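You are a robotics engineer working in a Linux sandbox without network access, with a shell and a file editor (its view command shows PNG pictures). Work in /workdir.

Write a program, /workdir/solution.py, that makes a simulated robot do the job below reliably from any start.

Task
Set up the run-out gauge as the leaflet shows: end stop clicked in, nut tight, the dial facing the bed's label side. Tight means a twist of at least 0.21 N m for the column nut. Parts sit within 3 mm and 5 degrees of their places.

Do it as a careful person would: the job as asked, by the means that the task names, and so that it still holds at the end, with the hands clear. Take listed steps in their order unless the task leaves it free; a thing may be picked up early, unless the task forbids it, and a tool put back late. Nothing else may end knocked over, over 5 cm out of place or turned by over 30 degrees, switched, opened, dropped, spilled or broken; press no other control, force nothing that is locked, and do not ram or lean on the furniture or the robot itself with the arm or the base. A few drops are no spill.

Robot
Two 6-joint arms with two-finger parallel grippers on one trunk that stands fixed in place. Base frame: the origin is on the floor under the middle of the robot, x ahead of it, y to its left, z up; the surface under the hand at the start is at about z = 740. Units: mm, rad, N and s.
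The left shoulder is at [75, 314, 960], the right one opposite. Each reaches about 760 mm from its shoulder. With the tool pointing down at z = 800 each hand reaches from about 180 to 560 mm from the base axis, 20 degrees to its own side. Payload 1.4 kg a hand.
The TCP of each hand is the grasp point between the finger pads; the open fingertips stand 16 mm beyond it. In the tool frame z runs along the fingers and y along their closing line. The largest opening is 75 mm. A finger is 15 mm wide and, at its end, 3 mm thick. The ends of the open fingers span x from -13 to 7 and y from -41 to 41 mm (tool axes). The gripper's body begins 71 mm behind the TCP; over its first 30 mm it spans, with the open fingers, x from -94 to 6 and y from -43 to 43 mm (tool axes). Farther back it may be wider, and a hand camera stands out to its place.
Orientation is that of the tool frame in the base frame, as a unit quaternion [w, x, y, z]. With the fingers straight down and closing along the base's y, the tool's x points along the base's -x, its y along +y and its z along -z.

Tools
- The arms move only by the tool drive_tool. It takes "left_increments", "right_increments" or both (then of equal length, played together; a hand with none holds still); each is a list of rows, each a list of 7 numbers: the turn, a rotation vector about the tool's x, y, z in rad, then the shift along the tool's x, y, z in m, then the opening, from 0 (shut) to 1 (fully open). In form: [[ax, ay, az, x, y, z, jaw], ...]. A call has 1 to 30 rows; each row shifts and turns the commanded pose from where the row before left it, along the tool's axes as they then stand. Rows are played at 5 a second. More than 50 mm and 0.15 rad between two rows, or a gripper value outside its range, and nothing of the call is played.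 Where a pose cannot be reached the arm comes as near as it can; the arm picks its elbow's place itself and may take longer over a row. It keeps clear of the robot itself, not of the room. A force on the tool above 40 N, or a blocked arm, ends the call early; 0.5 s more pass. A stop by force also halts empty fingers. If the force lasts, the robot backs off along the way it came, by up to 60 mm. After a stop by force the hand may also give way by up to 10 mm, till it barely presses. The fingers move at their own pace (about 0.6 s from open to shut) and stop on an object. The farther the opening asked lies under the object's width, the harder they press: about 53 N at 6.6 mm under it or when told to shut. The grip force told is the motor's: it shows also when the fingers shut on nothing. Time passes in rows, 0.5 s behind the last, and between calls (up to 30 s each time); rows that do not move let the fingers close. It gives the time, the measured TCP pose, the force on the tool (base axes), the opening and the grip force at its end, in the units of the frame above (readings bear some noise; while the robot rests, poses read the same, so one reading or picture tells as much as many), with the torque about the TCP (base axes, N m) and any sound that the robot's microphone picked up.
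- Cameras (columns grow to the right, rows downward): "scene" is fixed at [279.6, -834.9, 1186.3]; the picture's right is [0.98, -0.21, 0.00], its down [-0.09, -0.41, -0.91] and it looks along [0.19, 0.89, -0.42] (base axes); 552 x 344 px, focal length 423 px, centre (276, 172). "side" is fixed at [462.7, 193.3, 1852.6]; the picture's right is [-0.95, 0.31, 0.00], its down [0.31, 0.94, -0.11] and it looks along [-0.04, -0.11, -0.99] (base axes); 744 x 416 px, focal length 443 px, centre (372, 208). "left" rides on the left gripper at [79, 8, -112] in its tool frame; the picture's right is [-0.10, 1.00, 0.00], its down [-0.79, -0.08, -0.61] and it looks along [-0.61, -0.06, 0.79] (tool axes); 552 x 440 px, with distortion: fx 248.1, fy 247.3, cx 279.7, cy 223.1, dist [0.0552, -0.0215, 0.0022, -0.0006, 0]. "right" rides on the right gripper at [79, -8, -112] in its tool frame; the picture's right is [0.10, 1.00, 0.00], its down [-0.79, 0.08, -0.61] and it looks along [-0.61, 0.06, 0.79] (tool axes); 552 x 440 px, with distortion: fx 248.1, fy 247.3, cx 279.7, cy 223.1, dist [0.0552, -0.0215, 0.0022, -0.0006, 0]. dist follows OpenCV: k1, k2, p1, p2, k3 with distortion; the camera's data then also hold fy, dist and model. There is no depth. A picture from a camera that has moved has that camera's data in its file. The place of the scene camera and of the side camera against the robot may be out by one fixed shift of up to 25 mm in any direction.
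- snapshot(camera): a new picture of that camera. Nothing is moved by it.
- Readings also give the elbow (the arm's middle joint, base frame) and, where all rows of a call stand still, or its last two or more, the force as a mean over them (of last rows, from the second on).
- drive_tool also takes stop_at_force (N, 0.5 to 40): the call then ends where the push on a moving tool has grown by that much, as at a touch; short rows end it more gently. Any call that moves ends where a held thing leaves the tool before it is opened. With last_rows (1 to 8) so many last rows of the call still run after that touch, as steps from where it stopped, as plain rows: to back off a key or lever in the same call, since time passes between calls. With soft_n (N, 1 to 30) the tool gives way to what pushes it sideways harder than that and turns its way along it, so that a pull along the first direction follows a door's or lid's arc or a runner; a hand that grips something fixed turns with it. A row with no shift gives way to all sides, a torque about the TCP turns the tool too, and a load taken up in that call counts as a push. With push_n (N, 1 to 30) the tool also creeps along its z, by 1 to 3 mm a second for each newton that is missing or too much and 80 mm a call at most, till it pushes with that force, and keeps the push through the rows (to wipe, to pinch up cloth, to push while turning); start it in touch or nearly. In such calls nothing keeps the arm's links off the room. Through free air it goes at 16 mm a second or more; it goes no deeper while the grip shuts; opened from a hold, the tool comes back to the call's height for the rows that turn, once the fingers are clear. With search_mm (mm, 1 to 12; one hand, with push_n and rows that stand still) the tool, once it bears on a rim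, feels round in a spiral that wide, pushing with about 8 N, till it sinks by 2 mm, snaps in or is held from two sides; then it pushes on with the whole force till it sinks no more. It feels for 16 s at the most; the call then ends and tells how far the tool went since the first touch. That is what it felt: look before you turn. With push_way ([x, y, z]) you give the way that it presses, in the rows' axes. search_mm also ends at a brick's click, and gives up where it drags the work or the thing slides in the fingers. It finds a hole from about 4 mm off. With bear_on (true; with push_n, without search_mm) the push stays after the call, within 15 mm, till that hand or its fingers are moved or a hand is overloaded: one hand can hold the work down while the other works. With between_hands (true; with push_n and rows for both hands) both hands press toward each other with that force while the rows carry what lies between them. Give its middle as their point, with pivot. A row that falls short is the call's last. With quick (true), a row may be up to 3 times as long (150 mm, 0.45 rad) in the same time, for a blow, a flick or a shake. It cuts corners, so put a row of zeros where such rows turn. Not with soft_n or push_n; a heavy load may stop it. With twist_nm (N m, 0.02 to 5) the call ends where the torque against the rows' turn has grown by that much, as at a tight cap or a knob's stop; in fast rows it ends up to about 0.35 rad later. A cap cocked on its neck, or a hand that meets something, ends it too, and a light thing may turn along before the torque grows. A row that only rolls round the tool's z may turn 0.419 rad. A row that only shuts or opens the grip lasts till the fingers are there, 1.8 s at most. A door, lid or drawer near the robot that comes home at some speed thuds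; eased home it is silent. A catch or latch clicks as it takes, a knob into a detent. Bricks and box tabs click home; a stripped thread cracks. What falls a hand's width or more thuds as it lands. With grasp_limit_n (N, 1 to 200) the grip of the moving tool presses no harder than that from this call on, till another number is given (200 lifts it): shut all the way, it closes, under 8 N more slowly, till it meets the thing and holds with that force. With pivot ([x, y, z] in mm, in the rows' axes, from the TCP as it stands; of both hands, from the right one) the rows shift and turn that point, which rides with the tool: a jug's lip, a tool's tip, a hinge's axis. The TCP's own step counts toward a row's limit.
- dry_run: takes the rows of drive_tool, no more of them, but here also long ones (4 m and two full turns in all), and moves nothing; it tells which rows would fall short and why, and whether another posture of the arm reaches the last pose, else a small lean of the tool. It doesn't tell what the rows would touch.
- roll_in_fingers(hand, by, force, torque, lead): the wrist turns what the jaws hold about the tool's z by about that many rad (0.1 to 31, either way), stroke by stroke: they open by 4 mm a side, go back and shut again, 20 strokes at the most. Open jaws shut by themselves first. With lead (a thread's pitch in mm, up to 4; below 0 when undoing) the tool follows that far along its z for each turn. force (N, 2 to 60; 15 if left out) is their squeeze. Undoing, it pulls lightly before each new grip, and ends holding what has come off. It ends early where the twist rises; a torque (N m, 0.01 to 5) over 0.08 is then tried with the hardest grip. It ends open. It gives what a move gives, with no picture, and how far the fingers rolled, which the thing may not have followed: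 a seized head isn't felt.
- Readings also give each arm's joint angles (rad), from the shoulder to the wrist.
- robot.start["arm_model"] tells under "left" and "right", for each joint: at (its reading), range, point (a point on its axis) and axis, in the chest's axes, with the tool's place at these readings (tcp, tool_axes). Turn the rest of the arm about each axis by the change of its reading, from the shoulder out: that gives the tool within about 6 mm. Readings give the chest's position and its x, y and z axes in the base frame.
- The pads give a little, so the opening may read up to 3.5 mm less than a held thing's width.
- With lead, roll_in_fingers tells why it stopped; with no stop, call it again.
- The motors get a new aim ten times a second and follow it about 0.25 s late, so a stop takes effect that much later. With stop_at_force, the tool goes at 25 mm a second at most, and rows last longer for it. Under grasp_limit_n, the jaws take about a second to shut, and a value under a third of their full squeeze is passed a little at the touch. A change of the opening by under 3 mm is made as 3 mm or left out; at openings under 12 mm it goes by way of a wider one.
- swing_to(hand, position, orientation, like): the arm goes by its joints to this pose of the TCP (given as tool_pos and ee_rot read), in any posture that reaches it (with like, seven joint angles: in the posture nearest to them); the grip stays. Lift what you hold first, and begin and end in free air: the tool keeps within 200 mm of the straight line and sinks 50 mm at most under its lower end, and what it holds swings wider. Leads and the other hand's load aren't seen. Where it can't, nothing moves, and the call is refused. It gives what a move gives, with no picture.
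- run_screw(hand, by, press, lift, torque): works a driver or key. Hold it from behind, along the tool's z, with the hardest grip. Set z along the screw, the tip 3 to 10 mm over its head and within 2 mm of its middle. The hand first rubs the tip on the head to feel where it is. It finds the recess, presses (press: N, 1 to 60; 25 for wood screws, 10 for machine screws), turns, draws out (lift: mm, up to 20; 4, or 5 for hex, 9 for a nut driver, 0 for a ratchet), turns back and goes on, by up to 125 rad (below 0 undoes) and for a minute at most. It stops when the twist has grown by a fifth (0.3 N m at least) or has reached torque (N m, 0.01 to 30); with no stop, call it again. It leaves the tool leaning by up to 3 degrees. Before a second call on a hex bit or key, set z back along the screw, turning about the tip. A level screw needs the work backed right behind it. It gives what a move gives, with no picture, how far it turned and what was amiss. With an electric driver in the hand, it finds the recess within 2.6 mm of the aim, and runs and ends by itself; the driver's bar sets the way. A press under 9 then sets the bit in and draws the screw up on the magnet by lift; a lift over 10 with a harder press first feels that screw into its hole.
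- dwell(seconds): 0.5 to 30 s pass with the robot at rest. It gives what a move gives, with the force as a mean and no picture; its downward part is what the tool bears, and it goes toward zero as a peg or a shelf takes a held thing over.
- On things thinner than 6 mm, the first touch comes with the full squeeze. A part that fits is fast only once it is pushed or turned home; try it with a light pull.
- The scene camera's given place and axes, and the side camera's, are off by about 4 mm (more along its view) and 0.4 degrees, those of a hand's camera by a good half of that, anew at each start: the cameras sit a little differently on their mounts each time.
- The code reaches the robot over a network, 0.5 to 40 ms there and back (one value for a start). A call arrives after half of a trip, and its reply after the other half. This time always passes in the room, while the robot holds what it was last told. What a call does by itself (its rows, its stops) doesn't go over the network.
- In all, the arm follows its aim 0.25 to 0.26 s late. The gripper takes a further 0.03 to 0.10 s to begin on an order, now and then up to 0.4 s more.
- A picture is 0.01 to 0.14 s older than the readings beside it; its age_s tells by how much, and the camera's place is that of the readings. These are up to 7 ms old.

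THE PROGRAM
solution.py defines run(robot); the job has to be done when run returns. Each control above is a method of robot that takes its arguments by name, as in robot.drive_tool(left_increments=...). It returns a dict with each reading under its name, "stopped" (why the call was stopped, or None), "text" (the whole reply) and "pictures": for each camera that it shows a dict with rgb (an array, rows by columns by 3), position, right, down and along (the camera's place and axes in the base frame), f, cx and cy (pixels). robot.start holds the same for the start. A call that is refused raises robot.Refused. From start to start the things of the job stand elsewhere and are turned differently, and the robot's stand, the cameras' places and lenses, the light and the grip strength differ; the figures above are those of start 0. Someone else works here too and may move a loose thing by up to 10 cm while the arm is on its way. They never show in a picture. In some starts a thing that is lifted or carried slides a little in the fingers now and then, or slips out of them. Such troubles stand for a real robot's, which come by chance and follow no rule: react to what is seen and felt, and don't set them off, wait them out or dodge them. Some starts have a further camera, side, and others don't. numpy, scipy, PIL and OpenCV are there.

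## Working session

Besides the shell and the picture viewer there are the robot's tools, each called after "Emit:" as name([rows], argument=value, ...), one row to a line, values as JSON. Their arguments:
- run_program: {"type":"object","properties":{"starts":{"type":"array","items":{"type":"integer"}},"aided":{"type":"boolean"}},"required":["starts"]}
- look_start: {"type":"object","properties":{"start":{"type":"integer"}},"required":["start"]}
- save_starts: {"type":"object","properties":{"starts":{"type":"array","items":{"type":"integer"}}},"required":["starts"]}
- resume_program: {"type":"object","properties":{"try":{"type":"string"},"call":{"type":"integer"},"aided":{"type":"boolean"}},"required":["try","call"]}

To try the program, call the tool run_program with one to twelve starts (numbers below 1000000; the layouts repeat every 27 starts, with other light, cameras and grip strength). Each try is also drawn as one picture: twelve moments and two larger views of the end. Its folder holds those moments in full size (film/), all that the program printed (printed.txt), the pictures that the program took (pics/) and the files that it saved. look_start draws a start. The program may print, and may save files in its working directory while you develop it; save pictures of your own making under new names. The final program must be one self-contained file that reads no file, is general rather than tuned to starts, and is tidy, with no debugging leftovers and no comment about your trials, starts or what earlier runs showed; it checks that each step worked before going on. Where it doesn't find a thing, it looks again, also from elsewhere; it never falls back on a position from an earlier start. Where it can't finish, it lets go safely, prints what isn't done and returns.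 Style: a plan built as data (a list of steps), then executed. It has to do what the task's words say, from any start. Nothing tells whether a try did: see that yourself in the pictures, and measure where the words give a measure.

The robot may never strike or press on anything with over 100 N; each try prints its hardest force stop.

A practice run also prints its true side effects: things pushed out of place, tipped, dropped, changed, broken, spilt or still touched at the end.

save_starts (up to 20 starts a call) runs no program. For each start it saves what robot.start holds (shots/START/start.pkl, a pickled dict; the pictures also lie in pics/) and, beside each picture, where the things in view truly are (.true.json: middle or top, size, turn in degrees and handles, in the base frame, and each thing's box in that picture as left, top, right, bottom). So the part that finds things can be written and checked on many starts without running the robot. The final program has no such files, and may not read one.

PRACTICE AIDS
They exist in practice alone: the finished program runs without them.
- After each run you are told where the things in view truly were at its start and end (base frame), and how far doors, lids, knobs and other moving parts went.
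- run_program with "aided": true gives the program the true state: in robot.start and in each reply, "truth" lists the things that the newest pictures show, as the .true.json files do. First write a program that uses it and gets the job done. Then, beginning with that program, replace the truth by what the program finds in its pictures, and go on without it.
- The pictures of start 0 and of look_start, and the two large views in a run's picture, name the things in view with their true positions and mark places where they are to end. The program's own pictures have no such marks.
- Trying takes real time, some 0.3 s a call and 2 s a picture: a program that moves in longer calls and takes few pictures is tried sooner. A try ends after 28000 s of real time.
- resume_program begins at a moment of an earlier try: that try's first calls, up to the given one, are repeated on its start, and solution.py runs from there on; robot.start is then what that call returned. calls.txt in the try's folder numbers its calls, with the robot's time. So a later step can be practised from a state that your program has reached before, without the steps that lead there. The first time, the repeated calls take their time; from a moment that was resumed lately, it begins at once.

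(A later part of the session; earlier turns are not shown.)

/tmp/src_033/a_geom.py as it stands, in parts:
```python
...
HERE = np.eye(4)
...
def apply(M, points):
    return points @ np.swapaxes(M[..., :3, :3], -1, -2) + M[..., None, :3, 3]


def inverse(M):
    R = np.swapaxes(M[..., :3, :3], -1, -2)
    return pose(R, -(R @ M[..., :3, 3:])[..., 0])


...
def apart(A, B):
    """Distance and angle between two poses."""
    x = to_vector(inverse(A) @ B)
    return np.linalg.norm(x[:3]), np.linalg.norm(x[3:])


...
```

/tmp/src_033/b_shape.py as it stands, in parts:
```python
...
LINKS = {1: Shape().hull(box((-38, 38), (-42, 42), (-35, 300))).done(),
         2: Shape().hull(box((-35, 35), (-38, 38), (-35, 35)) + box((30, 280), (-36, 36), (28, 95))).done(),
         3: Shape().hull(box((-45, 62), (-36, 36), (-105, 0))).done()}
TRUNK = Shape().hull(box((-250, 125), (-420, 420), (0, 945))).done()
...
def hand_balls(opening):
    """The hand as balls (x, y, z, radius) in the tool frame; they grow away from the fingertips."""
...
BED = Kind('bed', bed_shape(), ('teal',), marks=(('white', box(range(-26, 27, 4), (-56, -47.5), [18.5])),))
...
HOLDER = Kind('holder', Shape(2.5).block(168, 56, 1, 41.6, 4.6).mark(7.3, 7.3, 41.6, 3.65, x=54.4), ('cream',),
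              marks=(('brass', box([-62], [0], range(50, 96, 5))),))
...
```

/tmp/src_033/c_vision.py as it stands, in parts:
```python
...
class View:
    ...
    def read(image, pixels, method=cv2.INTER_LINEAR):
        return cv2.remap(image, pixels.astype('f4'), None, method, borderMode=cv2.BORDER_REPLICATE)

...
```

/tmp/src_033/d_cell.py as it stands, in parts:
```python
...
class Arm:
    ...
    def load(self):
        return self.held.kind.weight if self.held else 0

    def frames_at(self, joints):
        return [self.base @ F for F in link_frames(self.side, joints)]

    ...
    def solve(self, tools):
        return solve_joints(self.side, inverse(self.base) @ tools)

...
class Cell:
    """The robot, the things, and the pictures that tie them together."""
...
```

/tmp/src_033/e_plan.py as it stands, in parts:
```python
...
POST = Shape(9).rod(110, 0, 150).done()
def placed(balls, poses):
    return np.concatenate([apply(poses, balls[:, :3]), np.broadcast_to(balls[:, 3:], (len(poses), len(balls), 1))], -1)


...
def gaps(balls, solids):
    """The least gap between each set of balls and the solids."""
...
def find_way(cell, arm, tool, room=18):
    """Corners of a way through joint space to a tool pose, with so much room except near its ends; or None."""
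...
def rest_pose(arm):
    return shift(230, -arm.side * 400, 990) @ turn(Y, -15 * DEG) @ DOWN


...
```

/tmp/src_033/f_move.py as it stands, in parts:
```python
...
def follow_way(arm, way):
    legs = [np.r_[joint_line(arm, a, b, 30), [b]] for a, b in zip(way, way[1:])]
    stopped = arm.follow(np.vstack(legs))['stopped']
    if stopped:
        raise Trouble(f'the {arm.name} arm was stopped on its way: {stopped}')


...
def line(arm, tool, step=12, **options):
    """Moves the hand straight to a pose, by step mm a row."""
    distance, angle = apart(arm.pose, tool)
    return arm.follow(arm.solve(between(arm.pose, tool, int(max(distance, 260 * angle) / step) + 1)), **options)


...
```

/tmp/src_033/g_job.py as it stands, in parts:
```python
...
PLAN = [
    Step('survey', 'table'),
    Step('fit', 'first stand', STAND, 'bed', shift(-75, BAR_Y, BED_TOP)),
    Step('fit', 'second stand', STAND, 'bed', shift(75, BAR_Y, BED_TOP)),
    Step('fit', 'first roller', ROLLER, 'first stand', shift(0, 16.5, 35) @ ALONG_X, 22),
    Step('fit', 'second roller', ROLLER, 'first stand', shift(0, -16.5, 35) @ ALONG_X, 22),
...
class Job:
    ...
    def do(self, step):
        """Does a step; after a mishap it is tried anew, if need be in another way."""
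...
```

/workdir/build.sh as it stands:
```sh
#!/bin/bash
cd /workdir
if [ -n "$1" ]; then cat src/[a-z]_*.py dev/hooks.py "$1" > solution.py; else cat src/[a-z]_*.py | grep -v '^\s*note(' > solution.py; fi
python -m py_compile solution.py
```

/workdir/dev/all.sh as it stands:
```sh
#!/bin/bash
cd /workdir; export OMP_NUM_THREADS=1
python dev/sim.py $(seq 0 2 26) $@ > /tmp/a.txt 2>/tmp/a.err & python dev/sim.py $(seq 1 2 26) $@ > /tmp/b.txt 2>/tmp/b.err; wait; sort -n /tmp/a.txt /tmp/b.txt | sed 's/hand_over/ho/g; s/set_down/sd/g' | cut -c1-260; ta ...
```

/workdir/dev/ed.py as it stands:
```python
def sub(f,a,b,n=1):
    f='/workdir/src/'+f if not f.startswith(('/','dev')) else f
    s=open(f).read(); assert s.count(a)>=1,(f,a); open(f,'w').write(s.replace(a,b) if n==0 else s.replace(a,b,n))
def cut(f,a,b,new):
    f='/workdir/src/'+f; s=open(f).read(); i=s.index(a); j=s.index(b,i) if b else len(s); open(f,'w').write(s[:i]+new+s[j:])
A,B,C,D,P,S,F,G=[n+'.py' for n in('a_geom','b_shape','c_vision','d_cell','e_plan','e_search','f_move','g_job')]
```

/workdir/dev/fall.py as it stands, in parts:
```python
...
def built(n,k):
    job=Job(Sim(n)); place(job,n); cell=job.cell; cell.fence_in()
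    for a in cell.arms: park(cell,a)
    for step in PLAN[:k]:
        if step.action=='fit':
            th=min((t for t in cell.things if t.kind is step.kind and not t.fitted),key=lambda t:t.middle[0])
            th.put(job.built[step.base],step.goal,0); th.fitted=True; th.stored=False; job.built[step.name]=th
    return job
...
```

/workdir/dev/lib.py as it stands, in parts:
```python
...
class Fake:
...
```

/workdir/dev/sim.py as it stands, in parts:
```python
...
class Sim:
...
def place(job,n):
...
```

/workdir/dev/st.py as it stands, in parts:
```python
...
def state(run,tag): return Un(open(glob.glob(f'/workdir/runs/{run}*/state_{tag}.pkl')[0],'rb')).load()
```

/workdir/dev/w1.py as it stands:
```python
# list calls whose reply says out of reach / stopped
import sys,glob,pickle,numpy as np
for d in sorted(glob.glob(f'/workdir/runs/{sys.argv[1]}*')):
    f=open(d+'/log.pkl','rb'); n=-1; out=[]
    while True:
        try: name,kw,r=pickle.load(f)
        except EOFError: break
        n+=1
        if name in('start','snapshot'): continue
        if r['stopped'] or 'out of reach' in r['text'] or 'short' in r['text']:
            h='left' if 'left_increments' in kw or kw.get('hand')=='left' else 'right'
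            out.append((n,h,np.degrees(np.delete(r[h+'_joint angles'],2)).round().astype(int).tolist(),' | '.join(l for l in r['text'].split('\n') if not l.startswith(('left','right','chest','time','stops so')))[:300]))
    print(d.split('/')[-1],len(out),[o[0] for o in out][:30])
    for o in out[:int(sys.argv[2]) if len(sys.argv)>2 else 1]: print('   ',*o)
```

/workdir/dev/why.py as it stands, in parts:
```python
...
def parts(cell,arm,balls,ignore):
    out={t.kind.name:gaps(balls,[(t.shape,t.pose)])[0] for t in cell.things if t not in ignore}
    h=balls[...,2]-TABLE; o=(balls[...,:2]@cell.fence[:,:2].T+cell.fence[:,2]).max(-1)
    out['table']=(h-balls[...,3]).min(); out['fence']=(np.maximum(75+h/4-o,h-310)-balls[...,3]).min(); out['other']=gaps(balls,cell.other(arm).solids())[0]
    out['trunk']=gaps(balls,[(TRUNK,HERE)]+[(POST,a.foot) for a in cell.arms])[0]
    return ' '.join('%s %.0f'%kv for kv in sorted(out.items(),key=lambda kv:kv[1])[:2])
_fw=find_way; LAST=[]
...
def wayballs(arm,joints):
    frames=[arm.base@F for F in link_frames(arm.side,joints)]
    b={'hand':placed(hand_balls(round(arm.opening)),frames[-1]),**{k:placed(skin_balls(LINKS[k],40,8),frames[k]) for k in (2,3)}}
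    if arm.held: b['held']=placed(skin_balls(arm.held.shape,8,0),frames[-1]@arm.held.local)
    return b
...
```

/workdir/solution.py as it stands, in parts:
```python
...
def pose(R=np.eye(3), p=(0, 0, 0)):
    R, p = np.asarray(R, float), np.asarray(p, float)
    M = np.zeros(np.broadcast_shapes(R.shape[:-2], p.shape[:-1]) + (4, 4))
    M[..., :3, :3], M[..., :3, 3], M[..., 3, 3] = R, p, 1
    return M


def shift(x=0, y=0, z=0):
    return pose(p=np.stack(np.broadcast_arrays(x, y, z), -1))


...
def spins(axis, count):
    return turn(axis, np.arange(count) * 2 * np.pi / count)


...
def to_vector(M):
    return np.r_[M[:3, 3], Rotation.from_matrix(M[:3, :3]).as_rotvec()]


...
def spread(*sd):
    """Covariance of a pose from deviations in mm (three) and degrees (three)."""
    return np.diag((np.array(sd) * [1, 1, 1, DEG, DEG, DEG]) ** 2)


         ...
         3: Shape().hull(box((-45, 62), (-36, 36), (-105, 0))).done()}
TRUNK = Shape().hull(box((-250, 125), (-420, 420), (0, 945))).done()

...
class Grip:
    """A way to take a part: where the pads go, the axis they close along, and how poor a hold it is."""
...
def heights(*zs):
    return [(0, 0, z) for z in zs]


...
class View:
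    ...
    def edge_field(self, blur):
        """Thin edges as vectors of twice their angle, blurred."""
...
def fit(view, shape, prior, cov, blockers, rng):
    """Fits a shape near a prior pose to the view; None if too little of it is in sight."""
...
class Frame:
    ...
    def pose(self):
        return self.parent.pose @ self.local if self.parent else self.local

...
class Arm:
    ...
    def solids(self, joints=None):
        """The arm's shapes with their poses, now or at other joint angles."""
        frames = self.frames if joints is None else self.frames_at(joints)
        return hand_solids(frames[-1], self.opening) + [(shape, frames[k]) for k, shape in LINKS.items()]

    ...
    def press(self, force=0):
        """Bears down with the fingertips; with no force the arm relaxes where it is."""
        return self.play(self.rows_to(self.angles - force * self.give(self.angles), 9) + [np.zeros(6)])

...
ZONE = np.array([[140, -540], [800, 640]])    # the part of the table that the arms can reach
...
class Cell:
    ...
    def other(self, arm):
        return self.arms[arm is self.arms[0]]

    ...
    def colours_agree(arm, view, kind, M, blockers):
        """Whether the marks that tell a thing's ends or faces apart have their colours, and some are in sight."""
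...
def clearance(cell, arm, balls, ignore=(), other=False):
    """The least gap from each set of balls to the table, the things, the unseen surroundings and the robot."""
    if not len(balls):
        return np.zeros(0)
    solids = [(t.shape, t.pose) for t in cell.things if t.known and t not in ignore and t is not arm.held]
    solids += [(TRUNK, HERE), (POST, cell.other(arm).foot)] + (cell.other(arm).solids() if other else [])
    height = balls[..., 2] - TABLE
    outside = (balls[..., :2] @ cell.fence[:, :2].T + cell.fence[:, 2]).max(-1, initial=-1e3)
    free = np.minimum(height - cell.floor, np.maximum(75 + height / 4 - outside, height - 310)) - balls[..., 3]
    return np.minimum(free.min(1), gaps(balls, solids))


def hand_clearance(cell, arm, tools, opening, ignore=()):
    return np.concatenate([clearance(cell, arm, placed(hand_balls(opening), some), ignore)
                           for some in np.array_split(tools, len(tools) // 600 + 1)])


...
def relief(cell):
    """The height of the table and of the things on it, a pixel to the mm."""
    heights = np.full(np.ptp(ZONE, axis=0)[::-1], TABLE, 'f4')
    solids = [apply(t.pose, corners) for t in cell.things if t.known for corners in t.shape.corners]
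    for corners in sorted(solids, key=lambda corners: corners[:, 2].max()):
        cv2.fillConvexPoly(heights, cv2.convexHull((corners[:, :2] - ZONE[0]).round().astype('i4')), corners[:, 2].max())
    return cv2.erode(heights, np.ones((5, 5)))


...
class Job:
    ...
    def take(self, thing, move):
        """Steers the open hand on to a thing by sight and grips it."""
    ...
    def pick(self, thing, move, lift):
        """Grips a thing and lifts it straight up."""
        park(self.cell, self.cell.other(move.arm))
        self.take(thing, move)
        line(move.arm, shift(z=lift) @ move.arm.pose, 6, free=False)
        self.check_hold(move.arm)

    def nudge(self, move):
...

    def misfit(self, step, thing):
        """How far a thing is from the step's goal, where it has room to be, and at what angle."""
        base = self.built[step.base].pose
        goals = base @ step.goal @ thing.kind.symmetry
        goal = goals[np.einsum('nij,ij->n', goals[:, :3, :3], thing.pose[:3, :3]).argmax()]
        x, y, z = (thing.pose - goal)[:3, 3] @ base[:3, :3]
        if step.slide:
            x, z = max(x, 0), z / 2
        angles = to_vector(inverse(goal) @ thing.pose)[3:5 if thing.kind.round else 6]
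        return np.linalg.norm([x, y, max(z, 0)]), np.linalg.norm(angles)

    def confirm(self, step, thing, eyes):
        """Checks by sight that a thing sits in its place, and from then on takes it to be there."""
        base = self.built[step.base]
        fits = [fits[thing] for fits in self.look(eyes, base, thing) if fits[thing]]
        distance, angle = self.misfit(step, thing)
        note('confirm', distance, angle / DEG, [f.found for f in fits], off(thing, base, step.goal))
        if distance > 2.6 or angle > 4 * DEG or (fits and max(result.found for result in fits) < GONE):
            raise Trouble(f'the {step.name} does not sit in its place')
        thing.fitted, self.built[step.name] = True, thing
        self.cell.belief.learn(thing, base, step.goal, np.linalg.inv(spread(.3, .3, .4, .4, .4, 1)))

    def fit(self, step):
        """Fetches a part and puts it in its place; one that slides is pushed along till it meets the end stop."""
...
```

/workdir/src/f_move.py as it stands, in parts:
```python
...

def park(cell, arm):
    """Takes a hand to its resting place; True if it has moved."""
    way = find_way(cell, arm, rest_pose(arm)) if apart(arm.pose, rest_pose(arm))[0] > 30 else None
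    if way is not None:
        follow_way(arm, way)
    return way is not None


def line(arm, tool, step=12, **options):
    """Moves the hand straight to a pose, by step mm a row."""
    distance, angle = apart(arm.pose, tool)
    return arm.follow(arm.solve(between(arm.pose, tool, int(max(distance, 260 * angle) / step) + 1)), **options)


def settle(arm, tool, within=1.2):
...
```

View /workdir/v/t.png

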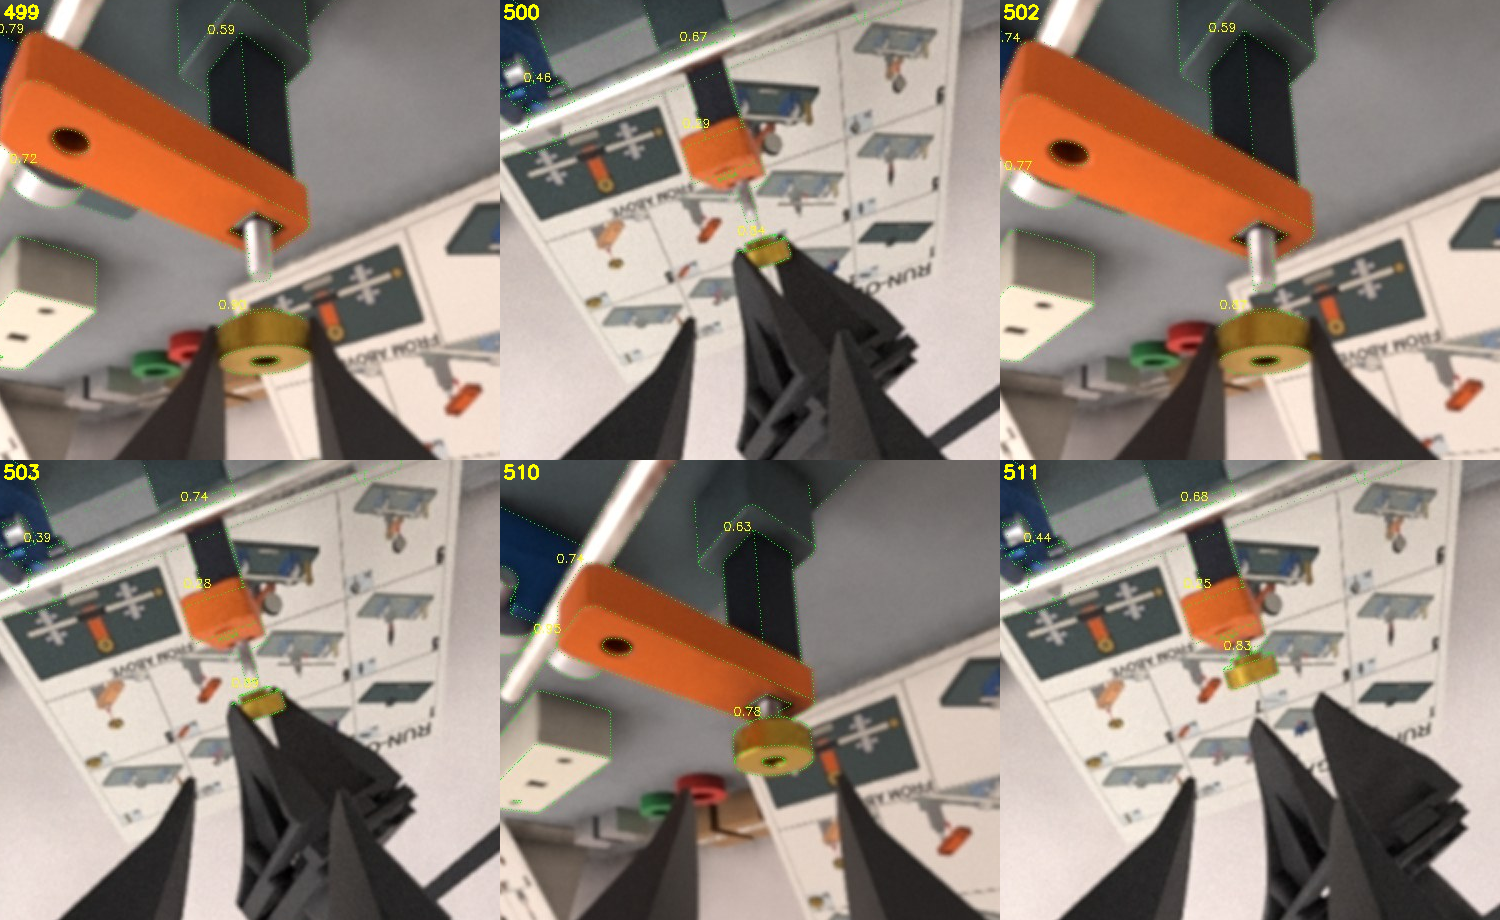

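```bash
cd /workdir && export OMP_NUM_THREADS=1; cat dev/st.py | head -20; python - <<'E'
exec(open('/workdir/dev/st.py').read())
for r in ('032_start123','032_start126'):
    P=[[t for t in state(r,k).cell.things if t.kind in(HOLDER,BED)] for k in (10,15)]
    a,b=[inverse(p[0].pose)@p[1].pose for p in P]; print(r,apart(a,b))
import re
for step in (9,10,11,12,14):
    V=[]
    for d in glob.glob('runs/03[23]*'):
        s=None
        for l in open(d+'/notes.txt'):
            if '## step' in l: s=int(l.split()[3])
            if ' confirm ' in l and s==step: V.append(list(map(float,re.findall(r'\[(.*?)\]',l)[-1].split())))
    print(step,np.mean(V,0)[:5],np.std(V,0)[:5])
cell=Cell(Fake(5))
for h,q in ((0,[39,-12,137,57,110,19]),(1,[60,18,109,56,89,43]),(1,[58,17,111,59,89,51]),(0,[35,-25,138,59,107,23]),(0,[9,-37,142,58,94,25]),(0,None),(1,None)):
    arm=cell.arms[h]; fr=arm.frames_at(np.radians(q) if q else arm.solve(rest_pose(arm))); b=placed(hand_balls(24),fr[-1][None]); cam=apply(fr[-1],np.array([[79,0,-112.]]))
    print(cam,'trunk',gaps(b,[(TRUNK,HERE)]),'own post',gaps(b,[(POST,arm.foot)]),'upper',gaps(b,[(LINKS[1],fr[1])]),arm.foot[:3,3])
E
python - <<'E'
import pickle,numpy as np
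f=open('/workdir/runs/033_start140/log.pkl','rb')
for n in range(28):
    name,kw,r=pickle.load(f)
print(n,np.degrees(np.delete(r['left_joint angles'],2)).round(),np.round(r['left_tool_pos']),[l[50:] for l in r['text'].split('\n') if 'reach' in l])
E
```

```text
# offline access to saved states
exec(open('/workdir/dev/lib.py').read())
KINDS=[BED,RACK,REST,HOLDER,STAND,ROLLER,STOP,COLUMN,BAR,DIAL_ARM,NUT,DIAL]
class Un(pickle.Unpickler):
    def persistent_load(s,i):
        if i in('robot','reply'): return None
        if i[0]=='P': return [p for p in PLAN if p.name==i[1:]][0]
        k=[k for k in KINDS if k.name==i[1:]][0]
        return k if i[0]=='K' else k.shape
    def find_class(s,m,n): return globals()[n] if m=='solmod' else super().find_class(m,n)
def state(run,tag): return Un(open(glob.glob(f'/workdir/runs/{run}*/state_{tag}.pkl')[0],'rb')).load()
032_start123 (np.float64(32.95569056587692), np.float64(0.006846400791789648))
032_start126 (np.float64(40.39188022536653), np.float64(0.027628069891791382))
9 [-0.    0.15 -0.14  0.2   0.03] [0.21 0.22 0.12 0.13 0.27]
10 [-0.54 -0.12 -1.25  0.06 -0.31] [1.26 0.31 1.85 0.15 0.72]
11 [ 0.08  0.31 -1.1   2.06  0.09] [0.35 0.27 0.18 0.24 0.5 ]
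12 [-0.15  0.13 -0.47 -0.52  0.25] [0.28 0.38 1.03 1.5  0.43]
14 [-0.08 -1.08  0.91  0.03 -0.21] [0.46 0.78 0.33 0.82 0.73]
[[109.62 235.48 992.08]] trunk [25.] own post [-6.55] upper [-1.8] [ 60.1 300.1 959.8]
[[105.09 -52.34 989.41]] trunk [25.] own post [25.] upper [25.] [  60.1 -299.9  959.8]
[[102.74 -49.52 992.46]] trunk [25.] own post [25.] upper [25.] [  60.1 -299.9  959.8]
[[  95.89  238.31 1004.19]] trunk [25.] own post [-17.79] upper [-7.08] [ 60.1 300.1 959.8]
[[  97.25  245.55 1006.56]] trunk [25.] own post [-17.74] upper [-12.74] [ 60.1 300.1 959.8]
[[ 124.7   400.   1077.74]] trunk [25.] own post [25.] upper [25.] [ 60.1 300.1 959.8]
[[ 124.7  -400.   1077.74]] trunk [25.] own post [25.] upper [25.] [  60.1 -299.9  959.8]
27 [-15.   6. 149.   5.  81. -19.] [299. 352. 784.] ["rm can: row 3 (row 3: the arm would meet the robot's body; short by 5.0 mm and 0.0 rad)"]
```

```bash
cd /workdir/dev && python - <<'E'
from ed import *
sub(P,"    solids += [(TRUNK, HERE), (POST, cell.other(arm).foot)] + (cell.other(arm).solids() if other else [])",
      "    solids += [(TRUNK, HERE), *((POST, a.foot) for a in cell.arms), *(cell.other(arm).solids() if other else ())]")
sub(B,"(-420, 420), (0, 945)","(-420, 420), (0, 980)")
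cut(G,"    def misfit(self, step, thing):","    def confirm(",'''    def misfit(self, step, thing):
        """How far a thing is from the step's goal, and at what angle; sideways its seat leaves it no room."""
        base = self.built[step.base].pose
        goals = base @ step.goal @ thing.kind.symmetry
        goal = goals[np.einsum('nij,ij->n', goals[:, :3, :3], thing.pose[:3, :3]).argmax()]
        x, y, z = (thing.pose - goal)[:3, 3] @ base[:3, :3]
        x, z = (max(x, 0), z / 2) if step.slide else (x / 2, z)
        angles = to_vector(inverse(goal) @ thing.pose)[3:5 if thing.kind.round else 6]
        return np.linalg.norm([x, y / 2, max(z, 0)]), np.linalg.norm(angles)

''')
sub(G,"""        self.take(thing, move)
        giver.press()
""","""        self.take(thing, move)
        giver.held = None
        giver.press()
""")
E
cd .. && ./build.sh && awk 'length>120{print FILENAME":"FNR": "$0}' src/*.py | grep -v 'note(' ; python -m pyflakes solution.py 2>&1 | head; grep -n 'note' solution.py | head; wc solution.py
```

```text
src/b_shape.py:319:              (Grip(heights(21), X, 27), Grip(heights(12), Y, 58, 1.5), Grip([(10.4, 0, 20.7)], Z, 41, 2.5)), spins(Z, 2),
src/b_shape.py:325:             (Grip(heights(30, 48), X, 15), Grip(heights(14), X, 15, .3), Grip(heights(4), X, 15, 1)), spins(Z, 24), (), (ALONG_X, HERE))
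src/b_shape.py:331:            (Grip(heights(0), X, 9), Grip(heights(32), X, 9, .5), Grip(heights(55), X, 9, 3)), combine(FLIP, spins(Z, 24)), (), (ALONG_X,))
src/c_vision.py:141:         found = view.read(view.edge_field(blur), (z.astype('f4') @ moves.T).reshape(len(z), -1, 2) + pixels.astype('f4'))
src/e_plan.py:176:                 room = np.minimum(room, hand_clearance(self.cell, arm, tools[k] @ shift(z=-back), opening, [self.thing]))
src/e_search.py:44:         result = fit(self.view, self.kind.shape, inverse(self.camera) @ M, spread(.7, .7, .7, 1, 1, 1), self.blockers, rng)
src/e_search.py:45:         if result and result.shown > .5 and Cell.colours_agree(self.arm, self.view, self.kind, result.pose, self.blockers):
src/e_search.py:55:         cv2.fillConvexPoly(heights, cv2.convexHull((corners[:, :2] - ZONE[0]).round().astype('i4')), corners[:, 2].max())
src/f_move.py:51:         room = [hand_clearance(cell, arm, arm.pose[None], round(width)) for width in np.linspace(arm.opening, opening, 5)]
src/g_job.py:147:         return min((arm for arm in self.cell.arms if not arm.held), key=lambda arm: np.linalg.norm(point - arm.foot[:3, 3]))
python3.13: No module named pyflakes
  2367  14771 122223 solution.py
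```

```bash
cd /workdir/dev && python - <<'E'
from ed import *
sub(B,"""Grip([(10.4, 0, 20.7)], Z, 41, 2.5)), spins(Z, 2),
             falls=""","""Grip([(10.4, 0, 20.7)], Z, 41, 2.5)),
             spins(Z, 2), falls=""")
sub(B,"Grip(heights(4), X, 15, 1)), spins","Grip(heights(4), X, 15, 1)),\n            spins")
sub(B,"Grip(heights(55), X, 9, 3)), combine","Grip(heights(55), X, 9, 3)),\n           combine")
sub(C,"""        found = view.read(view.edge_field(blur), (z.astype('f4') @ moves.T).reshape(len(z), -1, 2) + pixels.astype('f4'))
""","""        moved = (z.astype('f4') @ moves.T).reshape(len(z), -1, 2) + pixels.astype('f4')
        found = view.read(view.edge_field(blur), moved)
""")
sub(P,"""                room = np.minimum(room, hand_clearance(self.cell, arm, tools[k] @ shift(z=-back), opening, [self.thing]))
""","""                backed = tools[k] @ shift(z=-back)
                room = np.minimum(room, hand_clearance(self.cell, arm, backed, opening, [self.thing]))
""")
sub(S,"""        result = fit(self.view, self.kind.shape, inverse(self.camera) @ M, spread(.7, .7, .7, 1, 1, 1), self.blockers, rng)
        if result and result.shown > .5 and Cell.colours_agree(self.arm, self.view, self.kind, result.pose, self.blockers):
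""","""        view, kind, blockers = self.view, self.kind, self.blockers
        result = fit(view, kind.shape, inverse(self.camera) @ M, spread(.7, .7, .7, 1, 1, 1), blockers, rng)
        if result and result.shown > .5 and Cell.colours_agree(self.arm, view, kind, result.pose, blockers):
""")
sub(S,"""        cv2.fillConvexPoly(heights, cv2.convexHull((corners[:, :2] - ZONE[0]).round().astype('i4')), corners[:, 2].max())
    return cv2.erode(heights,""","""        cv2.fillConvexPoly(ground, cv2.convexHull((corners[:, :2] - ZONE[0]).round().astype('i4')), corners[:, 2].max())
    return cv2.erode(ground,""")
sub(S,"    heights = np.full(np.ptp(ZONE","    ground = np.full(np.ptp(ZONE")
sub(F,"""        room = [hand_clearance(cell, arm, arm.pose[None], round(width)) for width in np.linspace(arm.opening, opening, 5)]
""","""        room = [hand_clearance(cell, arm, arm.pose[None], round(w)) for w in np.linspace(arm.opening, opening, 5)]
""")
sub(G,"""        return min((arm for arm in self.cell.arms if not arm.held), key=lambda arm: np.linalg.norm(point - arm.foot[:3, 3]))
""","""        empty = [arm for arm in self.cell.arms if not arm.held]
        return min(empty, key=lambda arm: np.linalg.norm(point - arm.foot[:3, 3]))
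""")
E
cd .. && ./build.sh && awk 'length>120' solution.py | wc -l; cat > dev/lint.py <<'E'
import ast,collections
t=ast.parse(open('/workdir/solution.py').read())
load=collections.Counter(n.id for n in ast.walk(t) if isinstance(n,ast.Name) and isinstance(n.ctx,ast.Load))
attr=collections.Counter(n.attr for n in ast.walk(t) if isinstance(n,ast.Attribute) and isinstance(n.ctx,ast.Load))
for n in ast.walk(t):
    if isinstance(n,(ast.Import,ast.ImportFrom)):
        for a in n.names:
            if not load[a.asname or a.name]: print('import',a.name)
    if isinstance(n,(ast.FunctionDef,ast.ClassDef)) and not load[n.name]+attr[n.name] and not n.name.startswith('__'): print('def',n.name)
    if isinstance(n,ast.Attribute) and isinstance(n.ctx,ast.Store) and not attr[n.attr]: print('attr',n.attr)
    if isinstance(n,ast.Name) and isinstance(n.ctx,ast.Store) and not load[n.id]+attr[n.id] and n.id!='_': print('name',n.id)
    if isinstance(n,ast.FunctionDef):
        L={m.id for m in ast.walk(n) if isinstance(m,ast.Name) and isinstance(m.ctx,ast.Load)}
        U=({m.id for m in ast.walk(n) if isinstance(m,ast.Name) and isinstance(m.ctx,ast.Store)}|{a.arg for a in n.args.args})-L-{'_','self'}
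        if U: print('in',n.name,U)
E
python dev/lint.py; export OMP_NUM_THREADS=1; dev/all.sh -p 2>&1 | cut -c1-220 | grep -E '^(15|18) |^[0-9]+ [^o]|Error'
```

```text
0
def survey
in survey {'step'}
def click_in
def tighten
def check
in check {'step'}
3 nut: no free way for the left hand ['fit', 'fetch', 'g', 'pick', 'take', 'approach', 'travel'] 11s  stop15:R38>R39 colu19:R38>R36 bar9:L0>L16 arm26:L15>L16 nut28:L15
15 ok 47s  stop15:R38>R36 colu19:R38>R36 bar9:L8>L17[nudge holder [-38.  -3.] 0]R[nudge dial arm [-21. -10.] 37]R arm26:R55>R56 nut28:L23>L21 dial55:R7[ho]L>L23
18 ok 42s  stop15:R30>R29 colu19:R38>R34 bar9:L8>L17[nudge holder [-38.  -1.] 0]R arm26:R45[ho]L[sd]L arm26:L23>L21 nut28:L23>L22 dial55:R15[sd]R dial55:R22>R67
25 nut: no free way for the left hand ['fit', 'fetch', 'g', 'pick', 'take', 'approach', 'travel'] 12s  stop15:R45>R44 colu19:R38>R37 bar9:L0>L12 arm26:R0[sd]R arm26:L15>L14 nut28:L23
26 nut: no free way for the right hand ['tighten', 'approach', 'travel'] 11s  stop15:R30>R29 colu19:R23>R23 bar9:L0>L15 arm26:R15>R14 nut28:R15>R15
```

```bash
cd /workdir && export OMP_NUM_THREADS=1; sed -i "s/out\['trunk'\]=gaps(balls,\[(TRUNK,HERE)\]+\[(POST,a.foot) for a in cell.arms\])\[0\]/out['trunk']=gaps(balls,[(TRUNK,HERE)])[0]; out['post']=gaps(balls,[(POST,a.foot) for a in cell.arms])[0]/" dev/why.py; python dev/why.py 3 25 & python dev/why.py 26; wait
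```

```text
--- 26 nut no free way for the right hand
tilt 22.500000000000004 strain 0.67737683226724 [0.67 0.81 0.98 1.24 1.95 1.26] from [ 0.6   0.75  1.05  1.08  1.52 -0.19]
{'hand': 'column nut 23 other 24', 2: 'bed 25 roller rack 25', 3: 'bed 25 roller rack 25'}
{'hand': 'other -14 column nut 17', 2: 'bed 25 roller rack 25', 3: 'other 17 bed 25'}
3 ok
--- 25 nut no free way for the left hand
tilt 22.500000000000004 strain 0.43334150434226265 [1.02 1.02 1.08 0.65 1.57 0.01] from [0.53 0.78 1.08 1.02 1.63 0.22]
{'hand': 'other 16 dial arm 24', 2: 'bed 25 roller rack 25', 3: 'bed 25 roller rack 25'}
{'hand': 'other -3 column nut 17', 2: 'other -23 bed 25', 3: 'other -26 bed 25'}
```

```bash
cd /workdir && export OMP_NUM_THREADS=1; cat > dev/w3.py <<'E'
import sys; N=sys.argv[1:]; sys.argv=sys.argv[:1]
exec(open('/workdir/dev/why.py').read())
_p=park
def park(cell,arm):
    if apart(arm.pose,rest_pose(arm))[0]>30 and _fw(cell,arm,rest_pose(arm)) is None:
        print('no park',arm.name,step.name,np.degrees(arm.joints).round(),arm.pose[:3,3],'room7',_fw(cell,arm,rest_pose(arm),7) is not None)
        for q in np.linspace(arm.joints,arm.solve(rest_pose(arm)),12)[[0,1,2,4,7,9,11]]: print('  ',{k:parts(cell,arm,b,[arm.held]) for k,b in wayballs(arm,q[None]).items() if k!=2})
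    return _p(cell,arm)
for n in map(int,N):
    job=Job(Sim(n)); place(job,n)
    with suppress(Trouble):
        for step in PLAN: job.do(step)
E
python dev/w3.py 25 > /tmp/1 & python dev/w3.py 26 > /tmp/2; wait; head -n 9 /tmp/1 /tmp/2
```

```text
==> /tmp/1 <==
no park right nut [ 46.  25. 143. -59. 115.  84.] [405.45  15.54 882.75] room7 True
   {'hand': 'other 22 bed 25', 3: 'bed 25 roller rack 25'}
   {'hand': 'other 19 bed 25', 3: 'bed 25 roller rack 25'}
   {'hand': 'bed 25 roller rack 25', 3: 'bed 25 roller rack 25'}
   {'hand': 'bed 25 roller rack 25', 3: 'bed 25 roller rack 25'}
   {'hand': 'bed 25 roller rack 25', 3: 'bed 25 roller rack 25'}
   {'hand': 'bed 25 roller rack 25', 3: 'bed 25 roller rack 25'}
   {'hand': 'bed 25 roller rack 25', 3: 'bed 25 roller rack 25'}
no park right nut [ 46.  25. 143. -59. 115.  84.] [405.45  15.54 882.75] room7 True

==> /tmp/2 <==
no park left nut [ 62.  20. 127. -22. 147.  55.] [374.86 -29.72 905.71] room7 True
   {'hand': 'other 19 bed 25', 3: 'bed 25 roller rack 25'}
   {'hand': 'other -0 bed 25', 3: 'bed 25 roller rack 25'}
   {'hand': 'other 0 bed 25', 3: 'bed 25 roller rack 25'}
   {'hand': 'bed 25 roller rack 25', 3: 'bed 25 roller rack 25'}
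   {'hand': 'bed 25 roller rack 25', 3: 'bed 25 roller rack 25'}
   {'hand': 'bed 25 roller rack 25', 3: 'bed 25 roller rack 25'}
   {'hand': 'bed 25 roller rack 25', 3: 'bed 25 roller rack 25'}
no park left nut [ 62.  20. 127. -22. 147.  55.] [374.86 -29.72 905.71] room7 True
```

```bash
cd /workdir/dev && python - <<'E'
from ed import *
cut(F,"def park(cell, arm):","def line(",'''def park(cell, arm):
    """Takes a hand to its resting place, if need be after the other one; True if it has moved."""
    other = cell.other(arm)
    for mover, room in ((arm, 18), (other, 18), (arm, 18), (arm, 7)):
        if apart(arm.pose, rest_pose(arm))[0] > 30 and not (mover is other and other.held):
            way = find_way(cell, mover, rest_pose(mover), room)
            if way is not None:
                follow_way(mover, way)
                if mover is arm:
                    return True
    return False


''')
E
cd ..; export OMP_NUM_THREADS=1; dev/all.sh -p 2>&1 | cut -c1-220 | grep -E '^(15|18) |^[0-9]+ [^o]|Error'; ./build.sh
```

```text
15 ok 41s  stop15:R38>R38 colu19:R38>R37 bar9:L8>L16[nudge holder [-38.  -3.] 0]R[nudge dial arm [-21. -10.] 37]R arm26:R55>R56 nut28:L23>L20 dial55:R7[sd]R dial55:R22>R69
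18 ok 37s  stop15:R30>R31 colu19:R38>R40 bar9:L8>L18[nudge holder [-38.  -1.] -0]R arm26:R45[sd]R arm26:L23>L24 nut28:L23>L19 dial55:R15[sd]R dial55:R22>R65
```

```bash
cd /workdir; cp -r src /tmp/src_034; cp solution.py /tmp/final_034.py; md5sum solution.py; tail -30 solution.py
```

```text
4937677ffb9d3569e9b3556f51a4d06c  solution.py
    def withdraw(self):
        """Leaves on the table whatever the hands still hold, and takes them clear of the work."""
        cell = self.cell
        for arm in TRIES * cell.arms:
            if arm.held:
                for thing in cell.things:
                    thing.lost = False   # keep clear of where a lost thing was last
                cell.fence_in()
                self.recover()
                try:
                    self.set_down(Route(cell, arm.held, arm.held.pose, 0).put_aside(arm))
                except Trouble:
                    arm.failed.append(cell.attempt[1])
        self.recover()
        for arm in 2 * cell.arms:
            with suppress(Trouble):
                park(cell, arm)


def run(robot):
    job = Job(robot)
    for number, step in enumerate(PLAN):
        try:
            job.do(step)
        except Trouble as trouble:
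            print(f'Stopped, as {trouble}. Not done: {", ".join(map(str, PLAN[number:]))}.')
            break
    else:
        print('The gauge is set up.')
    job.withdraw()
```

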